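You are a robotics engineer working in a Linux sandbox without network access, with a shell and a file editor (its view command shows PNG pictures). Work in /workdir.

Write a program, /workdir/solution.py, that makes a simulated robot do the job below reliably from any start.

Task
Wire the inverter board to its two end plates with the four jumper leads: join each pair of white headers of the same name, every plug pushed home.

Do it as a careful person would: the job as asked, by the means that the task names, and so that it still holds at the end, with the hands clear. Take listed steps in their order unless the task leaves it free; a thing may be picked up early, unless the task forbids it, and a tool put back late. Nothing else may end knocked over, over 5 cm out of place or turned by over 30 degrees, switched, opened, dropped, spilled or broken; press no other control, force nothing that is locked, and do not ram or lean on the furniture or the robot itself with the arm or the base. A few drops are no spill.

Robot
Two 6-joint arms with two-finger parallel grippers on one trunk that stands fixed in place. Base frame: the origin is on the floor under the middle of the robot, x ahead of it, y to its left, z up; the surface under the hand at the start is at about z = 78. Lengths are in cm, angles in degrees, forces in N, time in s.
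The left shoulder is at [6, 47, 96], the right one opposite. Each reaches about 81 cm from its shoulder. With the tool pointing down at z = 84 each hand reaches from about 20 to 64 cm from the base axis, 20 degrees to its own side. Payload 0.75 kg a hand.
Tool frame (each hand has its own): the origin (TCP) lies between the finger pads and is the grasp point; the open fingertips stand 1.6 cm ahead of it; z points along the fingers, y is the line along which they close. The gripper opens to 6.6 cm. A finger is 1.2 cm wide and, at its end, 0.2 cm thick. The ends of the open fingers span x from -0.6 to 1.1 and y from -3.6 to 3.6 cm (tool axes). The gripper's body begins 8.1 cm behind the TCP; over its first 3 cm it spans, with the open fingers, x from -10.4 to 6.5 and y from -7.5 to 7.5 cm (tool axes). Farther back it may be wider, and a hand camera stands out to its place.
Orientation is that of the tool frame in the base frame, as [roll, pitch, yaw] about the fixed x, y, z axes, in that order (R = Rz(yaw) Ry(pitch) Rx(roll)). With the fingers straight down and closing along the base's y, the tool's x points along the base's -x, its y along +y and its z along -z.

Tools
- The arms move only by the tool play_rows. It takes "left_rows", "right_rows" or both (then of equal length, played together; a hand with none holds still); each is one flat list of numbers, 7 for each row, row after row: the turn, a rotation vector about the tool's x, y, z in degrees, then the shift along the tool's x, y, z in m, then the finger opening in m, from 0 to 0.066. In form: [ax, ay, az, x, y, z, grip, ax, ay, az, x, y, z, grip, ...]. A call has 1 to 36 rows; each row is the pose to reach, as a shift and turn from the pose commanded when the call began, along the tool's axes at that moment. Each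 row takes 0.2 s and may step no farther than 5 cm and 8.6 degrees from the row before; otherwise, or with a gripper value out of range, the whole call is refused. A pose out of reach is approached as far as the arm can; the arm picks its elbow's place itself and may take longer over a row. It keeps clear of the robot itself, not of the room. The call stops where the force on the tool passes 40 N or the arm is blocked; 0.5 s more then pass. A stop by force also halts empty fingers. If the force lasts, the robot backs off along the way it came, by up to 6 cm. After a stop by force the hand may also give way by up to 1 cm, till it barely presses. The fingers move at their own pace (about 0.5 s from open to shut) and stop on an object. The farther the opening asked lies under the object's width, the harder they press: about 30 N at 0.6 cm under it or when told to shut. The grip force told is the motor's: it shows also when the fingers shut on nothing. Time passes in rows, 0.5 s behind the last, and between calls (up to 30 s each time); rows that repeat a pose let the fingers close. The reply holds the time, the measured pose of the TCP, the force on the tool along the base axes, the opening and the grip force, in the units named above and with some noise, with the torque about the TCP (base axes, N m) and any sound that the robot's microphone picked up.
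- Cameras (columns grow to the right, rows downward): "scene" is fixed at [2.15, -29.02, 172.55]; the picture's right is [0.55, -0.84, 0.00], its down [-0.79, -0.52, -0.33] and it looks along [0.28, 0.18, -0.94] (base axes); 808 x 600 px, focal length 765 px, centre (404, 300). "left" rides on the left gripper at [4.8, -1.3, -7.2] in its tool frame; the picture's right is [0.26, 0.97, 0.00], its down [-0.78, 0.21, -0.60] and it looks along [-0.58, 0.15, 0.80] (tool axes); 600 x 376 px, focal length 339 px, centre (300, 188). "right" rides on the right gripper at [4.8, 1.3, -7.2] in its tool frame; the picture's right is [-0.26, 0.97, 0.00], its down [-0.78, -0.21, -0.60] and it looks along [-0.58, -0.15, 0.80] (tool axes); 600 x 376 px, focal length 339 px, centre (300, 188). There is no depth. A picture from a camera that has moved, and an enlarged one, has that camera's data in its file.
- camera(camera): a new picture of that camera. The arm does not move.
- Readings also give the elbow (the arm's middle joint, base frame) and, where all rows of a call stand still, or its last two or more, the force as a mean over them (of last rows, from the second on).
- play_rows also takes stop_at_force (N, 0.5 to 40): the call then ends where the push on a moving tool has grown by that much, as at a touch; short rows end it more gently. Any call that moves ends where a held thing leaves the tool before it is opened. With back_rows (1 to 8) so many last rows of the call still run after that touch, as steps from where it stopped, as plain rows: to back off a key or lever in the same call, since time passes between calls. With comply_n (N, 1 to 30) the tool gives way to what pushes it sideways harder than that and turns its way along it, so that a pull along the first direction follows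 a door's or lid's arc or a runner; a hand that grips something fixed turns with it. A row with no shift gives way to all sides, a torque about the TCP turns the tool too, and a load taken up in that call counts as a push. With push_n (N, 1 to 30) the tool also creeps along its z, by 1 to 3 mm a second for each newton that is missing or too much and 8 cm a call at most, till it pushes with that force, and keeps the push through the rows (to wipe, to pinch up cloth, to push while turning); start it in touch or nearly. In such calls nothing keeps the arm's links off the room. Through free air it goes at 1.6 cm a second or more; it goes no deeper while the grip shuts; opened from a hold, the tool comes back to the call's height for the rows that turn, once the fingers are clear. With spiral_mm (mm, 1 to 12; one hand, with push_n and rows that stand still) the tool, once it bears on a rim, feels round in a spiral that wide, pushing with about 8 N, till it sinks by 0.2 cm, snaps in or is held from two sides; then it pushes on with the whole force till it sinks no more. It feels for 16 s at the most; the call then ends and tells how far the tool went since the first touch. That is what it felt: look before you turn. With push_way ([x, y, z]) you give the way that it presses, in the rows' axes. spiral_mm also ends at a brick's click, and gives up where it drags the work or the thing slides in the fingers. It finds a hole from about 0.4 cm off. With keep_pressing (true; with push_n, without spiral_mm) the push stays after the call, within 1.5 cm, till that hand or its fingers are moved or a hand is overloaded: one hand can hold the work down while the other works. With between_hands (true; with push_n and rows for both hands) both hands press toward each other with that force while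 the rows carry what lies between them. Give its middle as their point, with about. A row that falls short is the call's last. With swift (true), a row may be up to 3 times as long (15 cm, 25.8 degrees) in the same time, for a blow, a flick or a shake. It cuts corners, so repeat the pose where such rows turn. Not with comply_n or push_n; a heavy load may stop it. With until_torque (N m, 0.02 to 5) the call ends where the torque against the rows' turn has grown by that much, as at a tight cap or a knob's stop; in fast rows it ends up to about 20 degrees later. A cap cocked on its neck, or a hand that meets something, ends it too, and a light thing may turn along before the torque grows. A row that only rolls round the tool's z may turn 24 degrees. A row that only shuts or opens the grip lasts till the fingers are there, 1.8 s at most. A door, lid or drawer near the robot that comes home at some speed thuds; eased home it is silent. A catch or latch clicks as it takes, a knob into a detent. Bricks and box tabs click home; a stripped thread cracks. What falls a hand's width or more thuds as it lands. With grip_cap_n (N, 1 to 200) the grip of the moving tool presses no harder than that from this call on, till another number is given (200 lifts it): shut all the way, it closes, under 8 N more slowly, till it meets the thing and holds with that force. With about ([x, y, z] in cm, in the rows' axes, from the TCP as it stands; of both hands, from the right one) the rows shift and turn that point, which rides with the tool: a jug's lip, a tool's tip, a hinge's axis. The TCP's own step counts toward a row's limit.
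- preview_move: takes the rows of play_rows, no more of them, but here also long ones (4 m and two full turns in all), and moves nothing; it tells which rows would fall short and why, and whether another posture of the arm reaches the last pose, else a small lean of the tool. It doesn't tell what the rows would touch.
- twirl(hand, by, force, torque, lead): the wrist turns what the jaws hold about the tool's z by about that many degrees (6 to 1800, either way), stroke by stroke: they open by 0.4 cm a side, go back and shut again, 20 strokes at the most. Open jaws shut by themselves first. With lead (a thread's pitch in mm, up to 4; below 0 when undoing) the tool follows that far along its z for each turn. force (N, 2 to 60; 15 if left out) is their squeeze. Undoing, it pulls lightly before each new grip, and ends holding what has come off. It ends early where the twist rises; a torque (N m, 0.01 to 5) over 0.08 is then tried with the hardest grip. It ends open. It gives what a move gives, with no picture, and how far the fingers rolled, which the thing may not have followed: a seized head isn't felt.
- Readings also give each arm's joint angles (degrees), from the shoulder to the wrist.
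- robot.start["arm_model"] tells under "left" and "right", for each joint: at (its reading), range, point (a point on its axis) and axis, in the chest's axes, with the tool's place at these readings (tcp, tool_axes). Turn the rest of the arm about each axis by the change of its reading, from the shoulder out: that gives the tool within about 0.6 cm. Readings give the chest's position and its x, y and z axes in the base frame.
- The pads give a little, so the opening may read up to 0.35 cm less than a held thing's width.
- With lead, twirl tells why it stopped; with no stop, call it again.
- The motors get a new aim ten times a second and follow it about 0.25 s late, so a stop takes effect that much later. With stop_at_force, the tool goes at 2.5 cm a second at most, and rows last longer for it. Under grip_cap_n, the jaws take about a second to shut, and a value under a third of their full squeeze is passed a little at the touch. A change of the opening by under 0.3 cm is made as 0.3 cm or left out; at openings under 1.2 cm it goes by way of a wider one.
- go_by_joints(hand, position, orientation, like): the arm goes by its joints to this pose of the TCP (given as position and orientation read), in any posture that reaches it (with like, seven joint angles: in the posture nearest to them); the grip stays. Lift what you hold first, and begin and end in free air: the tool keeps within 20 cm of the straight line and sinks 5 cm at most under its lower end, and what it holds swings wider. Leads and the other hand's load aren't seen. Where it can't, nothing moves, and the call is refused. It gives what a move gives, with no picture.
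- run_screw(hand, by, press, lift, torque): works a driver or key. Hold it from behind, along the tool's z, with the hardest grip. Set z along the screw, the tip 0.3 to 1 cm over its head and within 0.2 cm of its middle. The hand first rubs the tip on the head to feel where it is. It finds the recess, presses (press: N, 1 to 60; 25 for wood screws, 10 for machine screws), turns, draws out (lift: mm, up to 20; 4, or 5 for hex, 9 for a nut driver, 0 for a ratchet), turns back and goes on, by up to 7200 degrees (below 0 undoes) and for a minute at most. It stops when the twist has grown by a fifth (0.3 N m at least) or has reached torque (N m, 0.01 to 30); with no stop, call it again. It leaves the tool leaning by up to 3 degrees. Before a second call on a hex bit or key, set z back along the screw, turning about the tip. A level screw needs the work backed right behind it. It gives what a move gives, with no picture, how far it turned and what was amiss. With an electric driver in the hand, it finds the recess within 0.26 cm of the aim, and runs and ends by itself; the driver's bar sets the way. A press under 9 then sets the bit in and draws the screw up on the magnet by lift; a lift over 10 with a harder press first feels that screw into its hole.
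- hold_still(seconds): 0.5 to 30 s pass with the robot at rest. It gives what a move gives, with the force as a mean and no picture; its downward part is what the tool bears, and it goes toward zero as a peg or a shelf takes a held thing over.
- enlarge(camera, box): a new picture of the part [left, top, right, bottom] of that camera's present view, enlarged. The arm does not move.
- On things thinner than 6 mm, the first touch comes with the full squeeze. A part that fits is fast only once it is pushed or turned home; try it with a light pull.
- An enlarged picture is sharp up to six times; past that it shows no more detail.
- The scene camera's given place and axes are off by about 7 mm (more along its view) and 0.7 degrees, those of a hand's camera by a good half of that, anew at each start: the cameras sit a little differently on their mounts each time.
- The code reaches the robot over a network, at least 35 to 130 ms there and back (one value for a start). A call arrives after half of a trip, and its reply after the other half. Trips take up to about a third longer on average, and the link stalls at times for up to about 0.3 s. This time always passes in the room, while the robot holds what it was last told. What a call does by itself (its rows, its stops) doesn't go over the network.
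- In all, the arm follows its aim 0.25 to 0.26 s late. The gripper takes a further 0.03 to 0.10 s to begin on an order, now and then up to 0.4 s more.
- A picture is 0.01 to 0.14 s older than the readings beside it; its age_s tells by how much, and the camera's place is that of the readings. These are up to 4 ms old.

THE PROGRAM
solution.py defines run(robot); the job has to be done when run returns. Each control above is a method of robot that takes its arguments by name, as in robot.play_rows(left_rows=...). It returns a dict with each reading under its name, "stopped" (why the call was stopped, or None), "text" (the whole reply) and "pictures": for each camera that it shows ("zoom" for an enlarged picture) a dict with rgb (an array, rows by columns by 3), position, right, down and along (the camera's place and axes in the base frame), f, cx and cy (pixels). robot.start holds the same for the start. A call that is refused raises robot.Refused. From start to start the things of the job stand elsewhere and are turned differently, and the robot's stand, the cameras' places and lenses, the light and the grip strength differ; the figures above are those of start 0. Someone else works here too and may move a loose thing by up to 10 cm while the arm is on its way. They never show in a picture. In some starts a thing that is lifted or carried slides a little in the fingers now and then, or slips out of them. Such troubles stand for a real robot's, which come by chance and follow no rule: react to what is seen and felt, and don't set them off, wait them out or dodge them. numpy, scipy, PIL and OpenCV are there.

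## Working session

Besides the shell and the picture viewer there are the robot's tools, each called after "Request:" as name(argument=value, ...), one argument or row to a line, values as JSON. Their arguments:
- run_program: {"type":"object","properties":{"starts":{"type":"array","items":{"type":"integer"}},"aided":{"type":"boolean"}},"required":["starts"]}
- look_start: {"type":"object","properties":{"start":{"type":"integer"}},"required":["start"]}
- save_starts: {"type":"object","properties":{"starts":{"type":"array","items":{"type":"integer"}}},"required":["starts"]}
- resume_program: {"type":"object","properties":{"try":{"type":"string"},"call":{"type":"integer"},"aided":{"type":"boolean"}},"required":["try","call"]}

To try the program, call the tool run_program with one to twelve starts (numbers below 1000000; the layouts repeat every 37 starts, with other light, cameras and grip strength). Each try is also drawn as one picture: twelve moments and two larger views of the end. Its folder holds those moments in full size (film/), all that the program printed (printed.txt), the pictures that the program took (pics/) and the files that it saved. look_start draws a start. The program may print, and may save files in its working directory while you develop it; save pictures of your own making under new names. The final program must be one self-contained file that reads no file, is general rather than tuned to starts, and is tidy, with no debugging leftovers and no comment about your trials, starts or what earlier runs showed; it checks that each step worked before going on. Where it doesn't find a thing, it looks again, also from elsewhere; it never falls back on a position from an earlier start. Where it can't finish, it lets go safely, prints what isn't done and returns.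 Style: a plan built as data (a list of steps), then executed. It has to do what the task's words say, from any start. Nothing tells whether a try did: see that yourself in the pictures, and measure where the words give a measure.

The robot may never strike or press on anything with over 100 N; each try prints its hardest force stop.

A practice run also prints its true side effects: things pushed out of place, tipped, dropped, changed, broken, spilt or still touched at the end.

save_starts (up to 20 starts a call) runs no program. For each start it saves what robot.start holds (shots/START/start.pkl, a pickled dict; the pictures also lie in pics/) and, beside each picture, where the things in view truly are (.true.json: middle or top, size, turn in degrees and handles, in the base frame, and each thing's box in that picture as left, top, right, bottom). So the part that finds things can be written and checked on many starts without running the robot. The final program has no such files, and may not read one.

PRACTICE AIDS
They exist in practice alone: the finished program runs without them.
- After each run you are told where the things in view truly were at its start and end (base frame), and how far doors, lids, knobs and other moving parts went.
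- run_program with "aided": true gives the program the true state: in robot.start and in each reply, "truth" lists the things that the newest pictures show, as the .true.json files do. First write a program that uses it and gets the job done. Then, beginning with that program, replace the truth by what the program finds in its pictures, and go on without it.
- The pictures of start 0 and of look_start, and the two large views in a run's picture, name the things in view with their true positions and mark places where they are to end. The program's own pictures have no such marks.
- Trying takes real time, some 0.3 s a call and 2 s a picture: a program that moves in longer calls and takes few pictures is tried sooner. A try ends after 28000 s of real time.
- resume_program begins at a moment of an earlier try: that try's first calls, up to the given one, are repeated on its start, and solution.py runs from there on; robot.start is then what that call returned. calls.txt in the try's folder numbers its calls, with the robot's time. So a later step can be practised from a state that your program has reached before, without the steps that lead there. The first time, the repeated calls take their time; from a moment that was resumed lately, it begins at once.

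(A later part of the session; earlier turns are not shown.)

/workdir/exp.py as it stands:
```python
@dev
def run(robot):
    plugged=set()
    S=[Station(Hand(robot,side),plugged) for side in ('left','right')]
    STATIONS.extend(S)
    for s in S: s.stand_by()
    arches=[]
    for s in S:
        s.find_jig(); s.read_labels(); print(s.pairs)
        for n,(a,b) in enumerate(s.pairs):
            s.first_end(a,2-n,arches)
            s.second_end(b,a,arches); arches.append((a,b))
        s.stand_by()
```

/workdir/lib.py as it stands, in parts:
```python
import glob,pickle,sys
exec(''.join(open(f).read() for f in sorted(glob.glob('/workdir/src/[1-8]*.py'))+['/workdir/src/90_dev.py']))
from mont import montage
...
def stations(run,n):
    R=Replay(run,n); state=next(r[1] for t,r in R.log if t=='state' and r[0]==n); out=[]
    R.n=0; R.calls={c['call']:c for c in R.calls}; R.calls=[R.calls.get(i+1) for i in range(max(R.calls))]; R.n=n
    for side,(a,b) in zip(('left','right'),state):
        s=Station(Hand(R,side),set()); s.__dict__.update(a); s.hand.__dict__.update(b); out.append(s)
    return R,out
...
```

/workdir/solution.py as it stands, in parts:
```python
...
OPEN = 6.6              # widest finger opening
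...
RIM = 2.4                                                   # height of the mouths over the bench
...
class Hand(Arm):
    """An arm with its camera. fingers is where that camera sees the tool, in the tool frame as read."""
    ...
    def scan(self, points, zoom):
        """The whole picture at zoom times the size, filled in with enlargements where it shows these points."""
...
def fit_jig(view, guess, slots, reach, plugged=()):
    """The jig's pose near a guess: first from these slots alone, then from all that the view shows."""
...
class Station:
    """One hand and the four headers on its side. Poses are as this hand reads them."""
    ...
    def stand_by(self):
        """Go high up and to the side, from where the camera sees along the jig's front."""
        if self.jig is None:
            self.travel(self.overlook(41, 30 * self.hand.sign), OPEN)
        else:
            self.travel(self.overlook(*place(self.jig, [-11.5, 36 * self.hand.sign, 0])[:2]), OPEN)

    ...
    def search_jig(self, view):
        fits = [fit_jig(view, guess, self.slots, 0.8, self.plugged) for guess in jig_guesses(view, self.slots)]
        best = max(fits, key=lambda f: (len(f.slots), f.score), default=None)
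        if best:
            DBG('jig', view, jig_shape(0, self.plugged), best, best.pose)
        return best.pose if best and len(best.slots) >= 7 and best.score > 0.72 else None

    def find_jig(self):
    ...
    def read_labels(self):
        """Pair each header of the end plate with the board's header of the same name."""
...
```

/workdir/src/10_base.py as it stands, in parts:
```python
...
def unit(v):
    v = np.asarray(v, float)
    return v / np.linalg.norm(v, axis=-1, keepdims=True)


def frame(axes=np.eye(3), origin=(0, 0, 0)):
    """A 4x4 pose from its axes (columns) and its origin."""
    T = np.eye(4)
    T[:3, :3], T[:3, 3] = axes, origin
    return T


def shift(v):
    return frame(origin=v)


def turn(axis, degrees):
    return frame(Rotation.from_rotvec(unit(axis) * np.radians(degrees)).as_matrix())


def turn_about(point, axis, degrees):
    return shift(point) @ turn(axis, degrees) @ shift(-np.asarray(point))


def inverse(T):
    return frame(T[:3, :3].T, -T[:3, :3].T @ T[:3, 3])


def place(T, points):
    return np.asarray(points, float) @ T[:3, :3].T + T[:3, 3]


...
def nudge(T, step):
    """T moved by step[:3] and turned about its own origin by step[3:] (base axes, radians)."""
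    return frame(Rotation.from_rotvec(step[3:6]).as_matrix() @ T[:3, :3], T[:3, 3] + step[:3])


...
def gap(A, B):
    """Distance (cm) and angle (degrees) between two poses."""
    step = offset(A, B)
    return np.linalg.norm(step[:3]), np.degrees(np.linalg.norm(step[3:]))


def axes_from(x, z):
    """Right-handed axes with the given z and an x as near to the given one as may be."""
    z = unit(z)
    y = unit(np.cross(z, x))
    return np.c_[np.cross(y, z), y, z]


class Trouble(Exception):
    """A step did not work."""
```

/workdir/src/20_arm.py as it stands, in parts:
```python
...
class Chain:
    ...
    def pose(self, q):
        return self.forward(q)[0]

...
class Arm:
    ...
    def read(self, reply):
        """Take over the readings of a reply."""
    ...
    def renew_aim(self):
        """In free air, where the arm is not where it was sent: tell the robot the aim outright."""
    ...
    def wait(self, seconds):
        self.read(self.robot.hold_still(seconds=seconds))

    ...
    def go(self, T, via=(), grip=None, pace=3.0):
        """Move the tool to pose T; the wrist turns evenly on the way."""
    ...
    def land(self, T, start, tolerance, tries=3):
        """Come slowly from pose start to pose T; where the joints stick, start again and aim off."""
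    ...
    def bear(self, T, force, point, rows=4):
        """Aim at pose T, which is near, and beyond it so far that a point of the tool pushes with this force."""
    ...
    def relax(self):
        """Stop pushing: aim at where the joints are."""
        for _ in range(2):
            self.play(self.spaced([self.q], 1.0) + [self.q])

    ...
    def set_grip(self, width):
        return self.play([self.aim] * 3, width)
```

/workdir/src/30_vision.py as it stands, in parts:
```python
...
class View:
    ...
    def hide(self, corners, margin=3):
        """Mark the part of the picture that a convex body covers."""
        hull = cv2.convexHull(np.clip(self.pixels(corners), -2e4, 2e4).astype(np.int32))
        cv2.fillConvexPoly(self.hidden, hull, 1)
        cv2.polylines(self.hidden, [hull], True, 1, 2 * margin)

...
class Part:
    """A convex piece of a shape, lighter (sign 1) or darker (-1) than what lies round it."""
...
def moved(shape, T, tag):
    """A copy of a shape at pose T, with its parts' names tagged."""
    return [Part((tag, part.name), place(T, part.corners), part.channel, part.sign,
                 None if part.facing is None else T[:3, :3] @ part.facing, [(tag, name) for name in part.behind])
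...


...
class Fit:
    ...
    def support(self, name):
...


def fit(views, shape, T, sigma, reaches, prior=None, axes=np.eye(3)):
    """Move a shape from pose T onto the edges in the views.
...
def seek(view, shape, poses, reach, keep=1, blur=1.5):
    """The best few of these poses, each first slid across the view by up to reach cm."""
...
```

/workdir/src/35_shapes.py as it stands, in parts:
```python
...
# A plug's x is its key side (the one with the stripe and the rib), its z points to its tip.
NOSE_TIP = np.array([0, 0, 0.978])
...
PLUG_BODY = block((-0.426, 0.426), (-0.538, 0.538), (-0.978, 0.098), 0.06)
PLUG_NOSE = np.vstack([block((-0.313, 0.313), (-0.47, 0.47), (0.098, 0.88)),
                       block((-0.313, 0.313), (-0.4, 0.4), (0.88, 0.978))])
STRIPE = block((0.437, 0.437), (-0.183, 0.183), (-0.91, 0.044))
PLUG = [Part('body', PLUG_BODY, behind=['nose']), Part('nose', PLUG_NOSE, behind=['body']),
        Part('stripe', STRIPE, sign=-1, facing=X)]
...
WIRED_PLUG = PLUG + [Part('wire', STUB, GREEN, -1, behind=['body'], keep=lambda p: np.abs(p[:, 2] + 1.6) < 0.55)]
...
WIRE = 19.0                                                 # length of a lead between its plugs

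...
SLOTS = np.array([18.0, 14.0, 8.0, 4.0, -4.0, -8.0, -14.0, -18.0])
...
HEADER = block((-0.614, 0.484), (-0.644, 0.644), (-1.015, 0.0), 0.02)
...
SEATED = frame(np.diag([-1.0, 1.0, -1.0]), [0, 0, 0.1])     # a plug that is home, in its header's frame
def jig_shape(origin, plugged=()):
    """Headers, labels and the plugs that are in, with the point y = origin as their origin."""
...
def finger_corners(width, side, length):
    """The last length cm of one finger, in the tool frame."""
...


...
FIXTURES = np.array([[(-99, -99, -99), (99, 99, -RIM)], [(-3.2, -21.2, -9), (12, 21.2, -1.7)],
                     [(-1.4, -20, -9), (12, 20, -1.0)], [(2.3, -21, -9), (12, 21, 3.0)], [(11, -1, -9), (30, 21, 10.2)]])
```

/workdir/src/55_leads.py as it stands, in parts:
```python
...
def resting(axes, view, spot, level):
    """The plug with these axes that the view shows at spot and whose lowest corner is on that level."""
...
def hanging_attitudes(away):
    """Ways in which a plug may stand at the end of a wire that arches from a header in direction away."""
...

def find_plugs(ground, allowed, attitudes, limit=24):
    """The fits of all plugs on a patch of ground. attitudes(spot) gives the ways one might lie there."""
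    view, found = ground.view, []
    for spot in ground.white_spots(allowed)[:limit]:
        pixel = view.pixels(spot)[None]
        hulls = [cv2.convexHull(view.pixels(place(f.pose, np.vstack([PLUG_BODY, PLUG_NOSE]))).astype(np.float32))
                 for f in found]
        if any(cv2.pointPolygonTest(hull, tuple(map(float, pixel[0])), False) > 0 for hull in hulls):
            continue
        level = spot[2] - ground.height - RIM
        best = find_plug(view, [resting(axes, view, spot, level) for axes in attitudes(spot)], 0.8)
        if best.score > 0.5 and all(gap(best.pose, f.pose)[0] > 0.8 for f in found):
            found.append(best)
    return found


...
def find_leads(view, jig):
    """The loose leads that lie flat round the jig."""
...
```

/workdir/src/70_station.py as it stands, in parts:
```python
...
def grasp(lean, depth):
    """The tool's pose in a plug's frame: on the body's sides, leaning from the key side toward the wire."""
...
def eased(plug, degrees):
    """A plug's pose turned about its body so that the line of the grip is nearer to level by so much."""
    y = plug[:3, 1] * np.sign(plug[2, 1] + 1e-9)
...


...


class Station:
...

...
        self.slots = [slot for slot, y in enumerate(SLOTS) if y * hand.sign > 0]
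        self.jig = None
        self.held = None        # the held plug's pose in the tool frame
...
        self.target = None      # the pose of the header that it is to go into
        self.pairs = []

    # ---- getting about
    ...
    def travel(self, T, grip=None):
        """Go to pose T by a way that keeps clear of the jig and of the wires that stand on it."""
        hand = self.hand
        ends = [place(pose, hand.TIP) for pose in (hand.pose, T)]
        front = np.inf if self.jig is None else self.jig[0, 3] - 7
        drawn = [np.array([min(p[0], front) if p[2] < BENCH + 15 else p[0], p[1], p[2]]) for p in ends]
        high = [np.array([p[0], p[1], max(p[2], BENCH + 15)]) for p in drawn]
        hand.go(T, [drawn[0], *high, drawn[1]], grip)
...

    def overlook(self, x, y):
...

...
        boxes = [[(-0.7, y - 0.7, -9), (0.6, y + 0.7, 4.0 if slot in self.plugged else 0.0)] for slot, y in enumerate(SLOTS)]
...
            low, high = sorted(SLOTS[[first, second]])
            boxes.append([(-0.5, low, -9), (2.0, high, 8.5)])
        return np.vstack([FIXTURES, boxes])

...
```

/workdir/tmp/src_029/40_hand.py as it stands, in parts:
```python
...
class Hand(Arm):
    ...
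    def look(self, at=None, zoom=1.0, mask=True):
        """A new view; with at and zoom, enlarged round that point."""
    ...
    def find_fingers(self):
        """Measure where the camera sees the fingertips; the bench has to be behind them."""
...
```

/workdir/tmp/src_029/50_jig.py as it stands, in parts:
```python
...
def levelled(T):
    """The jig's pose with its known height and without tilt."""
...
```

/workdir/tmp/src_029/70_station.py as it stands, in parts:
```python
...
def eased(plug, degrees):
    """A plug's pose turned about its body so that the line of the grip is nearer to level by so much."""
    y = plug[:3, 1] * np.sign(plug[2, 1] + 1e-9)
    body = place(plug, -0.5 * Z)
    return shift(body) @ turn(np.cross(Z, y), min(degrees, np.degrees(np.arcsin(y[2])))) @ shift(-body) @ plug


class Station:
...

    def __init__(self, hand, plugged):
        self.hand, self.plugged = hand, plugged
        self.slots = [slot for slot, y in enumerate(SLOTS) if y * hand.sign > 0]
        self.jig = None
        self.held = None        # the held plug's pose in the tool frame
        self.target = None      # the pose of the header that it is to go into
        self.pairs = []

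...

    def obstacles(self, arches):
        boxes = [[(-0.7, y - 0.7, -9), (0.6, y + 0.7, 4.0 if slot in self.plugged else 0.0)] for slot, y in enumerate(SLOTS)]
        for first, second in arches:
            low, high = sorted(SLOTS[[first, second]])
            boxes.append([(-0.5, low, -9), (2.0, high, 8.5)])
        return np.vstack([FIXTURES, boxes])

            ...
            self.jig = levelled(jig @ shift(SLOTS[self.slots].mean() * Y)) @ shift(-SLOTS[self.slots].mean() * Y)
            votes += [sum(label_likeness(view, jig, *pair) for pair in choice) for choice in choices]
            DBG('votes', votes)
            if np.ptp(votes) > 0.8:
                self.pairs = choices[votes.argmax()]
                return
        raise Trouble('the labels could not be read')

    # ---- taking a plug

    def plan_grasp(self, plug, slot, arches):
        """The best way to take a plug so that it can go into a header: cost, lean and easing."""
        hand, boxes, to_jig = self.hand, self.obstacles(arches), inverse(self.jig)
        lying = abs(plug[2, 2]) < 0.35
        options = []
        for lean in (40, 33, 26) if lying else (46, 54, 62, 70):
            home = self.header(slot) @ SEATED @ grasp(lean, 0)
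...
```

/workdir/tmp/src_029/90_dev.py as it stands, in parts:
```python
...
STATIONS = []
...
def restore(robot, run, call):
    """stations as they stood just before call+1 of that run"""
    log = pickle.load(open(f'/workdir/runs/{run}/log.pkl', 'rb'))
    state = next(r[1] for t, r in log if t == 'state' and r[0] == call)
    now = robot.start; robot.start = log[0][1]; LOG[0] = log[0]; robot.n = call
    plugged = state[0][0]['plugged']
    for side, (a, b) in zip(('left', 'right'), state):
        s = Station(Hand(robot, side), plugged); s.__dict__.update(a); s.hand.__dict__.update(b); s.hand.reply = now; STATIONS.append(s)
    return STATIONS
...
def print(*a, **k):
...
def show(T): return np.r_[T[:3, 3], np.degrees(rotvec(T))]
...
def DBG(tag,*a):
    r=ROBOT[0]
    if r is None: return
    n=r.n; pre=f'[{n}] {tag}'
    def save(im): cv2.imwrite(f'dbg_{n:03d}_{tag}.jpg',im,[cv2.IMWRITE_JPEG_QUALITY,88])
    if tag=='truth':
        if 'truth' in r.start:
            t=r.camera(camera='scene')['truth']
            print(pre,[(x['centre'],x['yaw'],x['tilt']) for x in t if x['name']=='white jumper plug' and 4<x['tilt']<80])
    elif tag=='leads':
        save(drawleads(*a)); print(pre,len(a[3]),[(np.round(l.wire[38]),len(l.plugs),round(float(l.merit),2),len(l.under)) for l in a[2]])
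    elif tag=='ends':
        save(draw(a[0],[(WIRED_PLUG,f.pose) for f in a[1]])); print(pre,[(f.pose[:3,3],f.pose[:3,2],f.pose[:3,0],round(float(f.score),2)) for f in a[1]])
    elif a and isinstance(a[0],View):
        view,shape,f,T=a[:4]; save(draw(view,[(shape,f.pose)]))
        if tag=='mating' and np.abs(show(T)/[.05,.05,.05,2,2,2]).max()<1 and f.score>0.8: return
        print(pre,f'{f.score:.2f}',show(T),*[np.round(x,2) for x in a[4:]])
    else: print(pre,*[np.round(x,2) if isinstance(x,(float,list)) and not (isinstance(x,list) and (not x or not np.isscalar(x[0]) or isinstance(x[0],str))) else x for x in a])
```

```bash
cd /workdir && python3 - <<'EOF'
s=open('src/70_station.py').read()
a=s.index("    # ---- taking a plug")
head=s[:a].rstrip('\n')+'\n'
head=head.replace('''    body = place(plug, -0.5 * Z)
    return shift(body) @ turn(np.cross(Z, y), min(degrees, np.degrees(np.arcsin(y[2])))) @ shift(-body) @ plug
''','''    return turn_about(place(plug, -0.5 * Z), np.cross(Z, y), min(degrees, np.degrees(np.arcsin(y[2])))) @ plug


def lies_flat(plug):
    return abs(plug[2, 2]) < 0.35
''')
head=head.replace('''    def __init__(self, hand, plugged):
        self.hand, self.plugged = hand, plugged
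''','''    def __init__(self, hand, plugged, arches):
        self.hand = hand
        self.plugged = plugged  # the slots that have a plug in them, on both sides
        self.arches = arches    # the pairs of slots that are joined, on both sides
''')
head=head.replace('''        self.target = None      # the pose of the header that it is to go into
        self.pairs = []
''','''        self.lean = None        # the lean of the grasp, as planned
        self.way_back = []      # the poses by which it can be put back
        self.target = None      # the pose of the header that it is to go into
        self.pairs = []
''')
head=head.replace('''        hand.go(T, [drawn[0], *high, drawn[1]], grip)
''','''        hand.go(T, [drawn[0], *high, drawn[1]], grip)
        hand.renew_aim()
''')
head=head.replace("def obstacles(self, arches):","def obstacles(self):").replace("for first, second in arches:","for first, second in self.arches:")
open('src/70_station.py','w').write(head)
EOF
cat > src/72_take.py <<'EOF'

    # ---- taking a plug

    def plan_grasp(self, plug, slot, opening):
        """The best way to take a plug so that it can go into a header: cost, lean and easing."""
        hand, boxes, to_jig = self.hand, self.obstacles(), inverse(self.jig)
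        fingertips = np.vstack([finger_corners(opening, side, 1.0) for side in (1, -1)])
        options = []
        for lean in (44, 40, 33, 26) if lies_flat(plug) else (40, 46, 54, 62, 70):
            home = self.header(slot) @ SEATED @ grasp(lean, 0)
            spare_there = min(hand.reach(home), hand.reach(self.header(slot) @ shift([-4, 0, 4]) @ SEATED @ grasp(lean + 9, 0)))
            room_there = hand.room(to_jig @ home, FIXTURES)
            for easing in (0,) if lies_flat(plug) else (0, 8, 16, 24):
                T = eased(plug, easing) @ grasp(lean, 0)
                spare = min(hand.reach(T), hand.reach(T @ shift(-4.5 * Z)), spare_there)
                room = min(hand.room(to_jig @ T, boxes), room_there)
                low = 0 if lies_flat(plug) else place(T, fingertips)[:, 2].min() - place(plug, PLUG_NOSE)[:, 2].min() - 0.35
                cost = (abs(lean - 42) / 25 + (easing / 16) ** 2 + max(0, 1.6 - room) ** 2 * 2 + max(0, 8 - spare) / 3
                        + (min(low, 0) / 0.2) ** 2)
                options.append((cost if spare > 2 and room > 0 else np.inf, lean, easing, room, spare, low))
        return min(options)

    def see_plug(self, plug, reach, neighbours=()):
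        """Find a plug again near where it was; other plugs near it help to tell it from them."""
        hand = self.hand
        view = hand.look(plug[:3, 3], 4.0 if reach < 1 else 1.8)
        ray = unit(plug[:3, 3] - view.eye)
        if reach < 1:
            starts = [plug]
        else:
            group = WIRED_PLUG + [part for n, T in enumerate(neighbours) for part in moved(WIRED_PLUG, inverse(plug) @ T, n)]
            starts = [nudge(plug, np.r_[ray * depth, ray * np.radians(roll)]) for depth in (-1, 0, 1) for roll in (-8, 0, 8)]
            starts, reach = seek(view, group, starts, reach, 2), 0.4
        starts = [nudge(T, np.r_[ray * depth, ray * np.radians(roll)]) for T in starts
                  for depth in (-0.5, 0, 0.5) for roll in (-6, 0, 6)]
        fits = [fit([view], WIRED_PLUG, T, (1, 8), (0.15, 0.1, 0.06, 0.03, 0.02)) for T in seek(view, WIRED_PLUG, starts, reach, 3)]
        best = max(fits, key=lambda f: f.merit)
        DBG('plug', view, WIRED_PLUG, best, inverse(plug) @ best.pose)
        if best.score < 0.55 or best.support('stripe') < 0.5:
            raise Trouble('the plug is not where it was seen')
        return best.pose

    def see_held(self):
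        """Measure how the plug sits in the fingers."""
        hand = self.hand
        self.feel_held()
        view = hand.look(place(hand.pose @ self.held, -0.1 * Z), 4.0)
        plug = view.tool @ self.held
        for pitches in ((0,), (-45, -30, -15, 0, 15, 30, 45)):
            starts = [plug @ turn_about(PIVOT, Y, pitch) for pitch in pitches]
            fits = [fit([view], PLUG, T, (0.3, (5, 10, 5)), (0.12, 0.08, 0.05, 0.03, 0.02), axes=plug[:3, :3])
                    for T in seek(view, PLUG, starts, 0.8, 3)]
            best = max(fits, key=lambda f: f.merit)
            DBG('held', view, PLUG, best, inverse(plug) @ best.pose)
            if best.score > 0.6 and best.support('stripe') > 0.6:
                self.held = inverse(view.tool) @ best.pose
                return
        raise Trouble('the plug in the fingers cannot be made out')

    def feel_held(self):
        if self.hand.width < 0.6:
            self.held = None
            raise Trouble('the plug is not in the fingers')

    def take(self, plug, slot, opening, neighbours=()):
        """Grip a plug that lies or stands on the bench."""
        hand = self.hand
        cost, self.lean, easing, *rest = self.plan_grasp(plug, slot, opening)
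        DBG('grasp', cost, self.lean, easing, rest)
        if cost == np.inf:
            raise Trouble('the plug is out of reach')
        depth = 0.02 if lies_flat(plug) else 0.15

        def tool(back):
            return eased(plug, easing) @ grasp(self.lean, depth) @ inverse(hand.fingers) @ shift(-back * Z)

        self.travel(tool(4.5), 3.0)
        if np.allclose(hand.fingers, np.eye(4)):
            hand.find_fingers()
        plug = self.see_plug(plug, 2.5, neighbours)
        for _ in range(3):
            hand.go(tool(2.0), grip=opening, pace=1.0)
            plug = self.see_plug(plug, 0.7)
            hand.land(tool(0), tool(1.2), 0.13, 2)
            plug = self.see_plug(plug, 0.5)
            miss = (hand.pose[:3, 3] - tool(0)[:3, 3]) @ plug[:3, :3]
            DBG('landed', miss)
            if np.all(np.abs(miss) < [0.17, 0.3, 0.17]):
                break
        self.held, self.way_back = inverse(hand.pose) @ eased(plug, easing), [hand.pose]
        hand.set_grip(0.0)
        DBG('grip', hand.width, hand.reply[hand.side + '_grasp_force'])
        self.see_held()

    def carry(self, T, via=(), pace=1.0):
        """Move with the plug in the fingers."""
        self.hand.go(T, via, pace=pace)
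        self.feel_held()

    def let_go(self):
        hand = self.hand
        hand.relax()
        hand.set_grip(2.0)
        self.held = None
        hand.go(hand.pose @ shift(-2.5 * Z), pace=1.0)

    def put_back(self):
        """Put the held plug down where it was taken."""
        hand = self.hand
        if self.held is not None and hand.width > 0.6:
            hand.relax()
            for T in reversed(self.way_back):
                ends = [place(pose, hand.TIP) for pose in (hand.pose, T)]
                hand.go(T, [ends[0] + 2 * Z, ends[1] + 2 * Z] if gap(hand.pose, T)[0] > 1 else [], pace=1.5)
            self.let_go()
        self.held = None
EOF
cat > src/74_plug.py <<'EOF'

    # ---- plugging in

    def over(self, header, height, ahead=0.0, lean=0.0):
        """The tool pose that holds the plug so far over its seat."""
        return header @ shift([ahead, 0, height]) @ turn(X, lean * self.hand.sign) @ SEATED @ inverse(self.held)

    def cocked(self, tip, upright=False):
        """The tool pose that has the nose's tip there, with its far outer corner the lowest, or else upright.

        A plug that has turned in the fingers is not followed: the header's walls turn it back.
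        """
        sign = self.hand.sign
        tip = np.multiply(tip, [1, sign, 1])
        turned = self.lean - np.degrees(np.arctan2(self.held[2, 2], -self.held[2, 0]))
        if upright:
            tilt = frame(SEATED[:3, :3]) @ turn_about(PIVOT - NOSE_TIP, Y, max(turned, 0))
        else:
            tilt = turn(Y, max(9, turned)) @ turn(X, -6 * sign) @ frame(SEATED[:3, :3])
        return self.target @ shift(tip) @ tilt @ shift(-NOSE_TIP) @ inverse(self.held)

    def see_header(self, slot, reach):
        """Measure the header's pose from 5 cm back along the line of sight, where its neighbours show too."""
        hand, shape = self.hand, jig_shape(SLOTS[slot], self.plugged - {slot})
        near = self.cocked([0, 0, 0.4])
        self.carry(shift(5 * unit((near @ hand.camera)[:3, 3] - place(self.target, -0.5 * Z))) @ near)
        if reach > 1:
            hand.renew_aim()
            self.see_held()
        views = [hand.look()] + ([hand.look(place(self.target, -0.5 * Z), 2.5)] if reach < 1 else [])
        for view, corners in itertools.product(views, (PLUG_BODY, PLUG_NOSE)):
            view.hide(place(view.tool @ self.held, corners))
        ray = unit(self.target[:3, 3] - views[0].eye)
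        spread = (0,) if reach < 1 else (-2, -1, 0, 1, 2)
        starts = [nudge(self.target, np.r_[ray * 0.6 * i, ray * np.radians(2 * j)]) for i in spread for j in spread]
        best = max((fit(views[:1], shape, T, (1, 3), (0.2, 0.15, 0.1, 0.06, 0.03))
                    for T in seek(views[0], shape, starts, reach, 3)), key=lambda f: f.score)
        if reach < 1:
            best = fit(views, shape, best.pose, (0.5, 1), (0.05, 0.03, 0.02))
        DBG('header', views[-1], shape, best, inverse(self.target) @ best.pose, best.spread[:3])
        if best.score < 0.5:
            raise Trouble('the header is not where it was seen')
        self.target = best.pose

    def see_mating(self):
        """Measure the held plug and the header in one picture; gives the nose's tip in the header's frame."""
        hand = self.hand
        self.feel_held()
        view = hand.look((place(self.target, -0.9 * Z) + place(hand.pose @ self.held, -0.8 * Z)) / 2, 2.8)
        plug = view.tool @ self.held
        shape = [PLUG[0], PLUG[2], Part('nose', PLUG_NOSE, behind=['body'], keep=lambda p: place(
            inverse(self.target) @ plug, p)[:, 2] > 0.45)]
        for pitches in (0,), (-24, -12, 0, 12, 24):
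            starts = seek(view, shape, [plug @ turn_about(PIVOT, Y, pitch) for pitch in pitches], 0.6, 2)
            held = max((fit([view], shape, T, (0.15, (3, 6, 3)), (0.1, 0.06, 0.04, 0.02), axes=plug[:3, :3])
                        for T in starts), key=lambda f: f.merit)
            if held.score > 0.7:
                break
        DBG('mating', view, shape, held, inverse(plug) @ held.pose)
        if held.support('stripe') < 0.5:
            raise Trouble('the plug in the fingers cannot be made out')
        self.held = inverse(view.tool) @ held.pose
        for corners in PLUG_BODY, PLUG_NOSE:
            view.hide(place(held.pose, corners))
        header = self.fit_header(view, self.target, 0.4, 0.01)
        if header.score > 0.5:
            self.target = header.pose
        DBG('tip', place(inverse(self.target) @ held.pose, NOSE_TIP), show(inverse(self.target) @ held.pose @ inverse(SEATED))[3:], header.score, round(np.degrees(np.arctan2(self.held[2, 2], -self.held[2, 0]))), hand.force)
        return place(inverse(self.target) @ held.pose, NOSE_TIP) * [1, hand.sign, 1]

    @staticmethod
    def fit_header(view, header, reach, depth):
        """One header, moved mostly across the line of sight."""
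        shape = [Part('header', HEADER)]
        return fit([view], shape, seek(view, shape, [header], reach)[0], ((0.3, 0.3, depth), 0.2), (0.08, 0.05, 0.03, 0.02),
                   prior=header, axes=axes_from(Y, header[:3, 3] - view.eye))

    def push(self, tip, force, upright=False, rows=4):
        """Bring the nose's tip toward a place, pushing with this force; tells whether a snap was heard."""
        force = self.target[:3, :3] @ np.multiply(force, [1, self.hand.sign, 1])
        point = place(self.held, PIVOT if upright else NOSE_TIP)
        return 'snap' in self.hand.bear(self.cocked(tip, upright), force, point, rows)['text']

    def enter(self, bias):
        """Dip a corner of the nose into the mouth, slide it into the mouth's corner and right the plug.

        bias is how far to aim off, learnt from the misses.
        """
        start = np.array([-0.16, -0.13, 0.3])
        self.carry(self.cocked(start + bias + 0.6 * Z), pace=0.8)
        self.see_mating()
        self.carry(self.cocked(start + bias), pace=0.2)
        tip = self.see_mating()
        for force in 1.5, 2.5, 3.5:
            if not (-0.45 < tip[0] < 0.05 and -0.38 < tip[1] < 0.06) and tip[2] > -0.1:
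                bias[:2] += 0.5 * (start - tip)[:2]
                return False
            if tip[2] < 0.06 and force > 1.5:
                break
            self.push(start + bias - 0.35 * Z, [0, 0, -force])
            tip = self.see_mating()
        for force in 1.5, 2.5, 3.5:
            self.push([0.06, 0.06, -0.3], [force if tip[2] > -0.15 else 0.7, force if tip[1] < -0.04 else 0.7, -1.5])
            tip = self.see_mating()
            if tip[2] < -0.15 and np.abs(tip[:2]).max() < 0.3:
                self.push([0.03, 0.03, -0.45], [0.5, 0.5, -2.5], True, 6)
                tip = self.see_mating()
                return tip[2] < -0.17 and np.abs(tip[:2]).max() < 0.3
            if tip[0] > 0.2 or tip[1] > 0.13:
                bias[:2] -= 0.1 * (tip[:2] > 0.13)
                break
        return False

    def seat_gap(self, slot, header, reach=0.5):
        """How far the plug in a header stands over its seat, with the header's pose; None where it has no plug."""
        view = self.hand.look(header[:3, 3], float(np.clip(0.3 * gap(self.hand.pose @ self.hand.camera, header)[0], 2.8, 6)))
        shape = [Part('header', HEADER, behind=['body']), Part('body', place(SEATED, PLUG_BODY), behind=['header']),
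                 Part('stripe', place(SEATED, STRIPE), sign=-1, facing=-X)]
        found = []
        for height in np.arange(0, 0.95, 0.1):
            lifted = shape[:1] + [Part(part.name, part.corners + height * Z, part.channel, part.sign, part.facing, part.behind)
                                  for part in shape[1:]]
            found.append((fit([view], lifted, seek(view, lifted, [header], reach)[0], (0.3, 1.5), (0.06, 0.04, 0.03)), height, lifted))
        best, height, lifted = max(found, key=lambda entry: entry[0].score)
        DBG('seat', view, lifted, best, inverse(header) @ best.pose, height, [f[0].score for f in found])
        return (height if best.support('stripe') > 0.5 and best.score > 0.5 else None), best.pose

    def press_home(self, slot, height):
        """Press a plug that is part way in on its top, with the fingertips astride the wire."""
        hand = self.hand
        corner = place(hand.fingers, [0.75, 0, 1.6])
        axes = (self.target @ SEATED @ grasp(max(self.lean, 46), 0) @ inverse(hand.fingers))[:3, :3]

        def tool(above, ahead=0.0):
            return frame(axes, place(self.target, [ahead, 0, 1.078 + above]) - axes @ corner)

        hand.go(tool(height + 1.2, -1.8), grip=1.4, pace=1.0)
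        hand.go(tool(height + 0.6), pace=0.5)
        hand.set_grip(0.5)
        self.target = self.seat_gap(slot, self.target)[1]
        hand.go(tool(height + 0.2), pace=0.2)
        for force in 6, 13, 20, 26, 32:
            snapped = 'snap' in hand.bear(tool(0), -force * Z, corner, 3)['text']
            DBG('pressed', force, snapped, place(inverse(self.target) @ hand.pose, corner), hand.force)
            if snapped:
                break
        hand.relax()
        hand.go(shift(0.3 * Z) @ hand.pose, pace=0.3)
        hand.set_grip(2.0)
        hand.go(tool(0.8, -2.2), pace=1.0)

    def plug_in(self, slot):
        """Put the held plug, which is near the header, into it and see that it is home."""
        hand, bias = self.hand, np.zeros(3)
        self.target = self.header(slot)
        self.see_header(slot, 2.0)
        self.see_header(slot, 0.6)
        for attempt in range(1, 11):
            if self.enter(bias):
                break
            hand.relax()
            self.carry(shift(0.9 * Z) @ hand.pose, pace=0.4)
            if attempt % 3 == 0:
                self.see_header(slot, 2.0)
                self.see_header(slot, 0.6)
        else:
            raise Trouble('the plug does not enter the header')
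        for force in PUSHES:
            snapped = self.push([0, 0, -0.9], [0, 0, -force], True, 3)
            DBG('pushed', force, snapped)
            if snapped:
                break
            self.see_mating()
        self.let_go()
        self.jig = levelled(self.target) @ shift(-SLOTS[slot] * Y)
        self.seat(slot)

    def seat(self, slot):
        """With the hand before the header: see that its plug is home, and press it home if it is not."""
        for _ in range(3):
            height, self.target = self.seat_gap(slot, self.target)
            if height is None or height < 0.15:
                break
            self.press_home(slot, height)
        self.hand.go(self.hand.pose @ shift(-2.5 * Z), pace=1.5)
        if height is None:
            raise Trouble('the plug has not stayed in the header')
        self.plugged.add(slot)
        if height > 0.15:
            raise Trouble('the plug does not go home')
EOF
cat >> src/35_shapes.py <<'EOF'
EOF
python3 - <<'EOF'
p='/workdir/src/35_shapes.py'; s=open(p).read()
s=s.replace("NOSE_TIP = np.array([0, 0, 0.978])\n","NOSE_TIP = np.array([0, 0, 0.978])\nPIVOT = np.array([0, 0, -0.8])                              # about where it turns between the fingers\n")
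s=s.replace("WIRE = 19.0  ","PUSHES = 4, 9, 14, 19, 24, 28\nWIRE = 19.0  ")
open(p,'w').write(s)
EOF
```

```text
(no output)
```

```bash
cd /workdir && ls src && cat > src/76_ends.py <<'EOF'

    # ---- the two ends of a lead

    def see_leads(self):
        """The loose leads, in the jig's frame."""
        self.stand_by()
        area = place(self.jig, list(itertools.product(range(-16, 3, 2), range(-38, 39, 2), [-RIM])))
        view = self.hand.scan(area, 3)
        found = fit_jig(view, self.jig, self.slots, 3.0, self.plugged)
        DBG('jig', view, jig_shape(0, self.plugged), found, found.pose)
        jig = found.pose if len(found.slots) >= 7 else self.search_jig(view)
        if jig is None:
            raise Trouble('the jig was not found')
        return find_leads(view, jig)

    def choose_plug(self, leads, slot, count):
        """The best plug to begin with, of the count leads that lie farthest to this side."""
        sign, options = self.hand.sign, []
        for lead in sorted(leads, key=lambda lead: -sign * lead.wire[:, 1].mean())[:count]:
            others = np.vstack([other.course for other in leads if other is not lead] + [[[99, 99]]])
            apart = np.linalg.norm(lead.course[:, None] - others, axis=2).min(1)
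            for plug in lead.plugs:
                free = np.linalg.norm(others - place(plug, -0.6 * Z)[:2], axis=1).min()
                crossing = np.linalg.norm(lead.course[apart < 0.35] - plug[:2, 3], axis=1).min(initial=30)
                cost = (self.plan_grasp(self.jig @ plug, slot, 2.2)[0] + 10 * bool(lead.under) + 4 * max(0, 1.7 - free)
                        + 8 / (crossing + 3) + 0.5 * (plug[1, 2] * sign < 0) - 0.03 * plug[0, 3] + 30 * (plug[2, 0] < 0.7))
                options.append((cost, plug, free, lead))
        DBG('options', [(round(float(o[0]), 2), o[1][:2, 3]) for o in options])
        if not options:
            raise Trouble('no loose lead was found')
        return min(options, key=lambda option: option[0])

    def first_end(self, slot, count):
        """Take a loose lead, stand its far plug in front of the jig and put its near plug into the header."""
        hand = self.hand
        leads = self.see_leads()
        cost, plug, free, lead = self.choose_plug(leads, slot, count)
        neighbours = [self.jig @ T for other in leads for T in other.plugs if 0.5 < gap(T, plug)[0] < 8]
        self.take(self.jig @ plug, slot, float(np.clip(2 * free - 1.0, 1.6, 2.2)), neighbours)
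        header = self.header(slot)
        lean = next((lean for lean in (25, 18, 12) if hand.reach(self.over(header, 13, -7, lean)) > 3), 6)
        self.carry(shift(2 * Z) @ hand.pose)
        tip = place(hand.pose, hand.TIP)
        out = np.array([min(tip[0], header[0, 3] - 9), tip[1], tip[2] + 1])
        self.carry(self.over(header, 13, -7, lean), [out, out + 13 * Z], pace=2.0)
        self.way_back.append(hand.pose)
        hand.wait(1.0)
        self.carry(self.over(header, 6, -7, lean * 0.6))
        DBG('truth')
        self.plug_in(slot)

    def find_free_end(self, first):
        """The pose of the plug at the other end of the wire that rises from a header."""
        hand, sign = self.hand, self.hand.sign
        expected = np.array([-4.5, SLOTS[first] - 13 * sign, 1 - RIM])
        for veer, slant, distance in ((20, 50, 19), (0, 40, 24), (45, 45, 24), (-15, 58, 24), (60, 30, 28)):
            vantage = hand.vantage(place(self.jig, expected), place(turn(Z, -veer * sign), X), slant, distance)
            if hand.reach(vantage) < 3:
                continue
            self.travel(vantage, OPEN)
            view = hand.look()
            seen = fit_jig(view, self.jig, self.slots, 3.0, self.plugged)
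            DBG('jig', view, jig_shape(0, self.plugged), seen, seen.pose, seen.slots)
            jig = seen.pose if len(seen.slots) >= 3 else self.jig
            for slot in self.plugged:
                view.hide(place(jig @ shift(SLOTS[slot] * Y) @ SEATED, np.vstack([PLUG_BODY, PLUG_NOSE])))
            attitudes = hanging_attitudes(place(jig, expected * [1, 1, 0]) - place(jig, SLOTS[first] * Y))
            spots = []
            for T in seek(view, WIRED_PLUG, [frame(axes, place(jig, expected)) for axes in attitudes], 8, 150, 0.8):
                if len(spots) < 4 and all(np.linalg.norm(T[:3, 3] - spot) > 1.2 for spot in spots):
                    spots.append(T[:3, 3])
            for spot in spots:
                found = find_hanging(hand.look(spot, 3.5), spot, attitudes, place(jig, expected * [1, 1, 0] - RIM * Z)[2])
                plug = inverse(jig) @ found.pose
                DBG('ends', found.view, [found], plug[:3, 3])
                if found.score > 0.65 and found.support('stripe') > 0.6 and plug[2, 2] < -0.2 and plug[0, 3] < -1.2:
                    return self.jig @ plug
        raise Trouble("the lead's free plug was not found")

    def second_end(self, slot, first):
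        """Put the free plug of the lead that is in header first into this header."""
        hand = self.hand
        DBG('truth')
        self.take(self.find_free_end(first), slot, 2.1)
        self.carry(shift(3 * Z) @ hand.pose)
        self.plug_in(slot)
        self.arches.append((first, slot))
EOF
python3 - <<'EOF'
p='/workdir/src/55_leads.py'; s=open(p).read()
s=s.replace('''def find_plugs(ground''','''def find_hanging(view, spot, attitudes, level):
    """The best fit of a plug that stands near spot in one of these attitudes, on that level or a little over it."""
    poses = [resting(axes, view, spot, level + height) for axes in attitudes for height in (0, 0.7)]
    fits = [fit([view], WIRED_PLUG, T, (1.0, 8), (0.15, 0.1, 0.06, 0.03)) for T in seek(view, WIRED_PLUG, poses, 0.5, 6)]
    best = max(fits, key=lambda f: f.merit * (f.support('stripe') > 0.6))
    best.view = view
    return best


def find_plugs(ground''')
open(p,'w').write(s)
p='/workdir/src/90_dev.py'; s=open(p).read()
s=s.replace("""    plugged = state[0][0]['plugged']
""","""    plugged = state[0][0]['plugged']; arches = state[0][0]['arches']
""").replace("Station(Hand(robot, side), plugged);","Station(Hand(robot, side), plugged, arches);")
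s=s.replace("""round(float(f.score),2)) for f in a[1]])""","""round(float(f.score),2)) for f in a[1]],*a[2:])""")
open(p,'w').write(s)
p='/workdir/lib.py'; s=open(p).read()
s=s.replace("Station(Hand(R,side),set())","Station(Hand(R,side),set(),[])")
open(p,'w').write(s)
EOF
cat > exp_full.py <<'EOF'
@dev
def run(robot):
    plugged,arches=set(),[]
    S=[Station(Hand(robot,side),plugged,arches) for side in ('left','right')]
    STATIONS.extend(S)
    for s in S: s.stand_by()
    for s in S:
        try:
            s.find_jig(); s.read_labels(); print(s.pairs)
            for n,(a,b) in enumerate(s.pairs):
                s.first_end(a,2-n)
                s.second_end(b,a)
        except Trouble as e:
            print('TROUBLE at',robot.n,e); s.put_back()
        s.stand_by()
    print(sorted(plugged))
EOF
cp exp_full.py exp.py; ./build.sh; python3 -c "import ast;ast.parse(open('/workdir/solution.py').read())"; python3 -m pyflakes solution.py 2>/dev/null | head
```

```text
10_base.py
20_arm.py
30_vision.py
35_shapes.py
40_hand.py
50_jig.py
55_leads.py
70_station.py
72_take.py
74_plug.py
90_dev.py
```

Request:
run_program(
  starts=[0,1],
  aided=true,
)

```text
start 0: the program ran to its end; ended at 283 s after 248 calls; force stops 0; side effects: none; picture: runs/030_start0/film.png
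truly, at the start (base frame, cm): jumper lead middle [28.3, 3.2, 78.2]; white jumper plug middle [27.5, 13.7, 78.4], turned -176.0 degrees; white jumper plug middle [29.1, -7.2, 78.4], turned 4.0 degrees; jumper lead middle [31.2, -34.7, 78.2]; white jumper plug middle [28.7, -24.5, 78.4], turned -167.0 degrees; white jumper plug middle [33.6, -44.9, 78.4], turned 13.0 degrees; jumper lead middle [30.4, -0.9, 78.2]; white jumper plug middle [29.8, 9.6, 78.4], turned -177.0 degrees; white jumper plug middle [31.0, -11.4, 78.4], turned 3.0 degrees; jumper lead middle [32.4, -29.9, 78.2]; white jumper plug middle [30.0, -19.7, 78.4], turned -167.0 degrees; white jumper plug middle [34.8, -40.1, 78.4], turned 13.0 degrees; wiring chart middle [53.1, -3.5, 84.2], turned -90.0 degrees; fan plate of the leaning inverter of the left stac middle [61.4, 1.1, 79.8], turned -90.0 degrees; ink pad middle [59.0, 13.8, 78.8], turned -90.0 degrees; fan rotor of the leaning inverter of the left stac middle [62.7, 1.1, 80.4], turned to 0.0 degrees (shut 0.0, open 360.0)
truly, at the end (base frame, cm): jumper lead middle [29.8, 4.4, 78.4]; white jumper plug middle [26.6, 13.1, 79.1], turned -124.0 degrees; white jumper plug middle [32.5, -5.6, 78.6], turned 22.0 degrees; jumper lead middle [31.2, -34.7, 78.2]; white jumper plug middle [28.7, -24.5, 78.4], turned -167.0 degrees; white jumper plug middle [33.6, -44.9, 78.4], turned 13.0 degrees; jumper lead middle [30.4, -0.9, 78.2]; white jumper plug middle [30.0, 9.6, 78.4], turned -179.0 degrees; white jumper plug middle [31.0, -11.4, 78.4], turned 3.0 degrees; jumper lead middle [38.8, -25.0, 83.7]; white jumper plug middle [35.6, -17.7, 79.0], turned -102.0 degrees; white jumper plug middle [38.8, -31.0, 80.8], turned -90.0 degrees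; ink pad middle [59.0, 13.8, 78.8], turned -90.0 degrees; wiring chart middle [53.1, -3.5, 84.2], turned -90.0 degrees; red rocker switch of the inverter in work middle [61.8, -38.3, 79.8], turned to -11.0 degrees (shut -11.0, open 11.0)
truly, parts that move: fan rotor of the leaning inverter of the left stac turns from 0 (shut) to 360 (open) degrees: 0 at the start, 0 to 0 on the way, 0 at the end; red rocker switch of the inverter in work turns from -11 (shut) to 11 (open) degrees: -11 at the start, -11 to -11 on the way, -11 at the end
TROUBLE at 161 the plug in the fingers cannot be made out
TROUBLE at 246 the right hand cannot reach [ 34.1 -19.6  82.1]

start 1: the program ran to its end; ended at 305 s after 298 calls; force stops 0; side effects: none; picture: runs/030_start1/film.png
truly, at the start (base frame, cm): jumper lead middle [27.8, 11.8, 78.2]; white jumper plug middle [28.5, 22.3, 78.4], turned 176.0 degrees; white jumper plug middle [27.1, 1.4, 78.4], turned -4.0 degrees; jumper lead middle [26.6, -16.6, 78.2]; white jumper plug middle [26.5, -6.1, 78.4], turned -180.0 degrees; white jumper plug middle [26.6, -27.0, 78.4], turned 0.0 degrees; jumper lead middle [33.7, 13.2, 78.2]; white jumper plug middle [35.7, 23.5, 78.4], turned 169.0 degrees; white jumper plug middle [31.8, 2.9, 78.4], turned -11.0 degrees; jumper lead middle [33.5, -17.9, 78.2]; white jumper plug middle [30.4, -7.9, 78.4], turned -163.0 degrees; white jumper plug middle [36.6, -27.9, 78.4], turned 17.0 degrees; wiring chart middle [53.1, 6.5, 84.2], turned -90.0 degrees; route card middle [53.8, -13.0, 78.1], turned -87.0 degrees; terminal knob middle [57.8, 13.5, 79.1], turned -90.0 degrees; fan plate of the leaning inverter of the left stac middle [61.4, 11.1, 79.8],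 turned -90.0 degrees
truly, at the end (base frame, cm): jumper lead middle [38.4, 8.7, 83.3]; white jumper plug middle [38.8, 15.0, 80.7], turned -90.0 degrees; white jumper plug middle [35.3, 0.6, 79.0], turned -78.0 degrees; jumper lead middle [26.6, -16.7, 79.2]; white jumper plug middle [27.0, -6.4, 78.5], turned -98.0 degrees; white jumper plug middle [25.2, -24.4, 79.1], turned -64.0 degrees; jumper lead middle [33.4, 13.3, 78.2]; white jumper plug middle [35.7, 23.5, 78.4], turned 169.0 degrees; white jumper plug middle [31.4, 3.0, 78.4], turned -8.0 degrees; jumper lead middle [33.5, -17.9, 78.2]; white jumper plug middle [30.4, -7.9, 78.4], turned -163.0 degrees; white jumper plug middle [36.6, -27.9, 78.4], turned 17.0 degrees; ink pad middle [59.0, 23.8, 78.8], turned -90.0 degrees; wiring chart middle [53.1, 6.5, 84.2], turned -90.0 degrees; red rocker switch of the inverter in work middle [61.8, -28.3, 79.8], turned to -11.0 degrees (shut -11.0, open 11.0)
truly, parts that move: red rocker switch of the inverter in work turns from -11 (shut) to 11 (open) degrees: -11 at the start, -11 to -11 on the way, -11 at the end; fan rotor of the leaning inverter of the left stac turns from 0 (shut) to 360 (open) degrees: 0 at the start, 0 to 0 on the way, 0 at the end
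TROUBLE at 98 the plug is not where it was seen
TROUBLE at 289 the plug in the fingers cannot be made out
```

```bash
cd /workdir && cut -c1-150 runs/030_start0/trace.txt | sed -n '8,75p'
```

```text
[25] options [(1.19, array([-9.76,  5.96])), (0.66, array([-11.35,  26.72])), (1.06, array([-7.89,  1.85])), (0.87, array([-9.07, 22.62]))]
[25] grasp 0.08 40 0 [ 1.75 16.45  0.  ]
[27] fingers 0.96 [-0.41 -0.01  0.36 -0.03 -0.01  0.25]
[28] plug 0.91 [-0.64  0.03 -0.06  0.08  0.01 -0.25]
[30] plug 0.94 [ 0.01  0.06  0.03  0.43  0.22 -0.05]
[34] plug 0.94 [ 0.    0.03 -0.    0.1   0.15 -0.11]
[34] landed [-0.02  0.02 -0.09]
[35] grip 0.95 29.8
[36] held 0.93 [ 0.03  0.02  0.1   0.48  1.1  -0.05]
[40] truth [([31.4, 4.5, 86.7], -90.0, 17), ([33.5, -7.6, 79.1], -67.0, 23)]
[43] held 0.89 [ 0.    0.    0.   -0.5   0.01  0.56]
[44] header 0.95 [ 0.45  0.31  0.06 -1.38  0.23  0.33] [0.05 0.01 0.04]
[47] header 0.99 [ 0.02 -0.02 -0.01 -0.13  1.31 -0.06] [0.01 0.   0.01]
[49] tip [-0.18 -0.04  0.78] [-5.92  8.74  0.25] 0.96 39 [-4.8  9.3  3.8]
[51] tip [-0.22 -0.18  0.31] [-5.87  9.33  0.34] 0.95 38 [-4.9  8.8  2.8]
[53] tip [-0.09 -0.3   0.01] [-6.54  8.84  0.46] 0.94 38 [ 0.5 -0.3  7.2]
[55] tip [-0.07 -0.25 -0.01] [-6.5   9.91 -0.29] 0.95 37 [-0.6 -8.3  6.6]
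[57] mating 0.91 [ 0.06  0.01 -0.02 -0.7   4.74 -0.1 ]
[57] tip [0.06 0.04 0.  ] [-5.64 13.47  0.32] 0.95 32 [-3.3  2.   6.8]
[59] mating 0.85 [ 0.08  0.01 -0.01 -0.8   4.67 -0.83]
[59] tip [0.12 0.03 0.01] [-5.47 13.19  1.17] 0.95 27 [-3.6 -1.   7.9]
[64] mating 0.92 [ 0.05 -0.    0.02  0.44  2.47 -0.33]
[64] tip [-0.25 -0.05  0.83] [-6.43 15.06  1.21] 0.95 25 [ 3.  -7.8 -2.6]
[66] tip [-0.17 -0.29  0.36] [-6.27 14.93  0.56] 0.95 25 [-3.5  8.9  3.1]
[68] tip [-0.11 -0.27  0.02] [-6.22 14.15  0.55] 0.95 26 [-2.2  1.5  7.4]
[70] mating 0.87 [ 0.04 -0.02 -0.01  1.02  2.2   0.59]
[70] tip [-0.08 -0.21  0.03] [-7.17 16.   -0.34] 0.95 23 [-0.8 -8.6  5.7]
[72] mating 0.85 [ 0.06  0.   -0.02 -0.27  4.5   0.18]
[72] tip [ 0.04  0.02 -0.09] [-6.09 20.83  0.71] 0.94 19 [-8.4  7.1  6.6]
[74] tip [ 0.01  0.01 -0.07] [-5.56 22.74  0.74] 0.95 17 [-8.6 10.5  6.6]
[79] mating 0.89 [ 0.05 -0.01  0.02  0.44  1.77 -0.43]
[79] tip [-0.1   0.06  0.77] [-5.89 24.43  1.58] 0.95 15 [ 0.1  3.2 -4.6]
[81] tip [-0.03 -0.08  0.31] [-5.75 22.69  1.17] 0.96 17 [-3.7  7.6  5.1]
[83] tip [ 0.02 -0.2   0.06] [-6.35 22.54  1.19] 0.93 17 [-1.3  2.   7.8]
[85] tip [ 0.01 -0.19  0.06] [-6.27 22.46  1.18] 0.95 17 [ 3.2 -5.1  1.5]
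[87] tip [-0.05 -0.12  0.06] [-6.24 22.56  1.29] 0.94 17 [ 2.2 -2.4  3.2]
[89] mating 0.87 [ 0.07 -0.   -0.01  0.35  5.44  0.26]
[89] tip [-0.01 -0.09  0.06] [-6.92 27.63  0.47] 0.94 12 [-3.6  0.3 11.2]
[91] mating 0.88 [ 0.13 -0.   -0.02  0.19  9.37 -0.36]
[91] tip [ 0.    0.01 -0.03] [-6.23 37.29  1.55] 0.95 2 [-5.3  6.5  7.1]
[93] mating 0.89 [ 0.11  0.    0.01 -0.12  6.14 -0.32]
[93] tip [-0.01  0.01  0.02] [-5.91 43.51  2.04] 0.96 -4 [-7.5  8.3  5.3]
[98] held 0.95 [ 0.01 -0.    0.01  0.14  0.51  0.23]
[99] header 0.92 [-0.1   0.1  -0.11  0.02 -0.7  -0.36] [0.04 0.01 0.02]
[102] header 0.99 [ 0.03  0.01 -0.02  0.01  0.76  0.26] [0.01 0.   0.01]
[104] tip [-0.21  0.15  0.77] [-5.49 44.07  2.46] 0.95 -4 [-4.7  7.9  3.6]
[106] tip [-0.08 -0.05  0.19] [-5.72 43.74  2.39] 0.93 -4 [-5.  10.3  4.6]
[108] tip [-0.01 -0.17  0.14] [-5.8  44.3   1.91] 0.95 -5 [-1.   5.   6.3]
[110] tip [-0.06 -0.13  0.14] [-5.93 44.49  2.39] 0.95 -5 [-2.3  8.4  6.5]
[112] tip [-0.06 -0.13  0.14] [-5.75 44.68  2.44] 0.95 -5 [ 0.1 -0.8  5.1]
[114] mating 0.78 [ 0.07 -0.   -0.01  0.17  5.    0.32]
[114] tip [-0.03 -0.11  0.15] [-6.37 49.45  1.63] 0.96 -10 [-2.1 -5.1  7.9]
[116] mating 0.74 [ 0.07  0.   -0.02 -0.43  2.48  0.16]
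[116] tip [0.06 0.03 0.09] [-5.34 52.09  2.29] 0.96 -12 [-7.5  7.9  8.7]
[118] mating 0.71 [ 0.04  0.01 -0.02 -1.18 -0.16 -0.2 ]
[118] tip [0.12 0.04 0.07] [-4.63 51.9   2.42] 0.96 -12 [-9.3 10.8  9.1]
[123] mating 0.76 [-0.02  0.   -0.03 -0.31 -0.34  0.45]
[123] tip [-0.09  0.07  0.77] [-5.42 51.84  2.43] 0.95 -12 [ 0.   0.9 -4.8]
[125] mating 0.76 [-0.    0.    0.04  1.19  5.03 -0.05]
[125] tip [-0.21 -0.1   0.29] [-7.32 56.74  3.13] 0.94 -17 [-3.7  9.1  3.9]
[127] mating 0.78 [ 0.03 -0.    0.02  0.15  1.44 -0.11]
[127] tip [-0.17 -0.16  0.19] [-5.72 58.11  3.14] 0.96 -18 [-5.2 10.7  7.7]
[129] mating 0.78 [ 0.05 -0.    0.01  0.12  2.26 -0.11]
[129] tip [-0.14 -0.18  0.19] [-5.55 60.38  2.88] 0.95 -21 [ 0.4 -6.2  6.3]
[131] tip [-0.16 -0.19  0.21] [-5.63 60.9   3.04] 0.94 -21 [-3.2  7.   8.3]
[133] mating 0.74 [ 0.07 -0.    0.01 -0.18  2.91  0.05]
[133] tip [-0.08 -0.17  0.2 ] [-5.27 63.62  2.46] 0.96 -24 [-3.6 -2.8  9.5]
[135] mating 0.72 [ 0.05  0.   -0.05 -1.74 -1.22  0.51]
```

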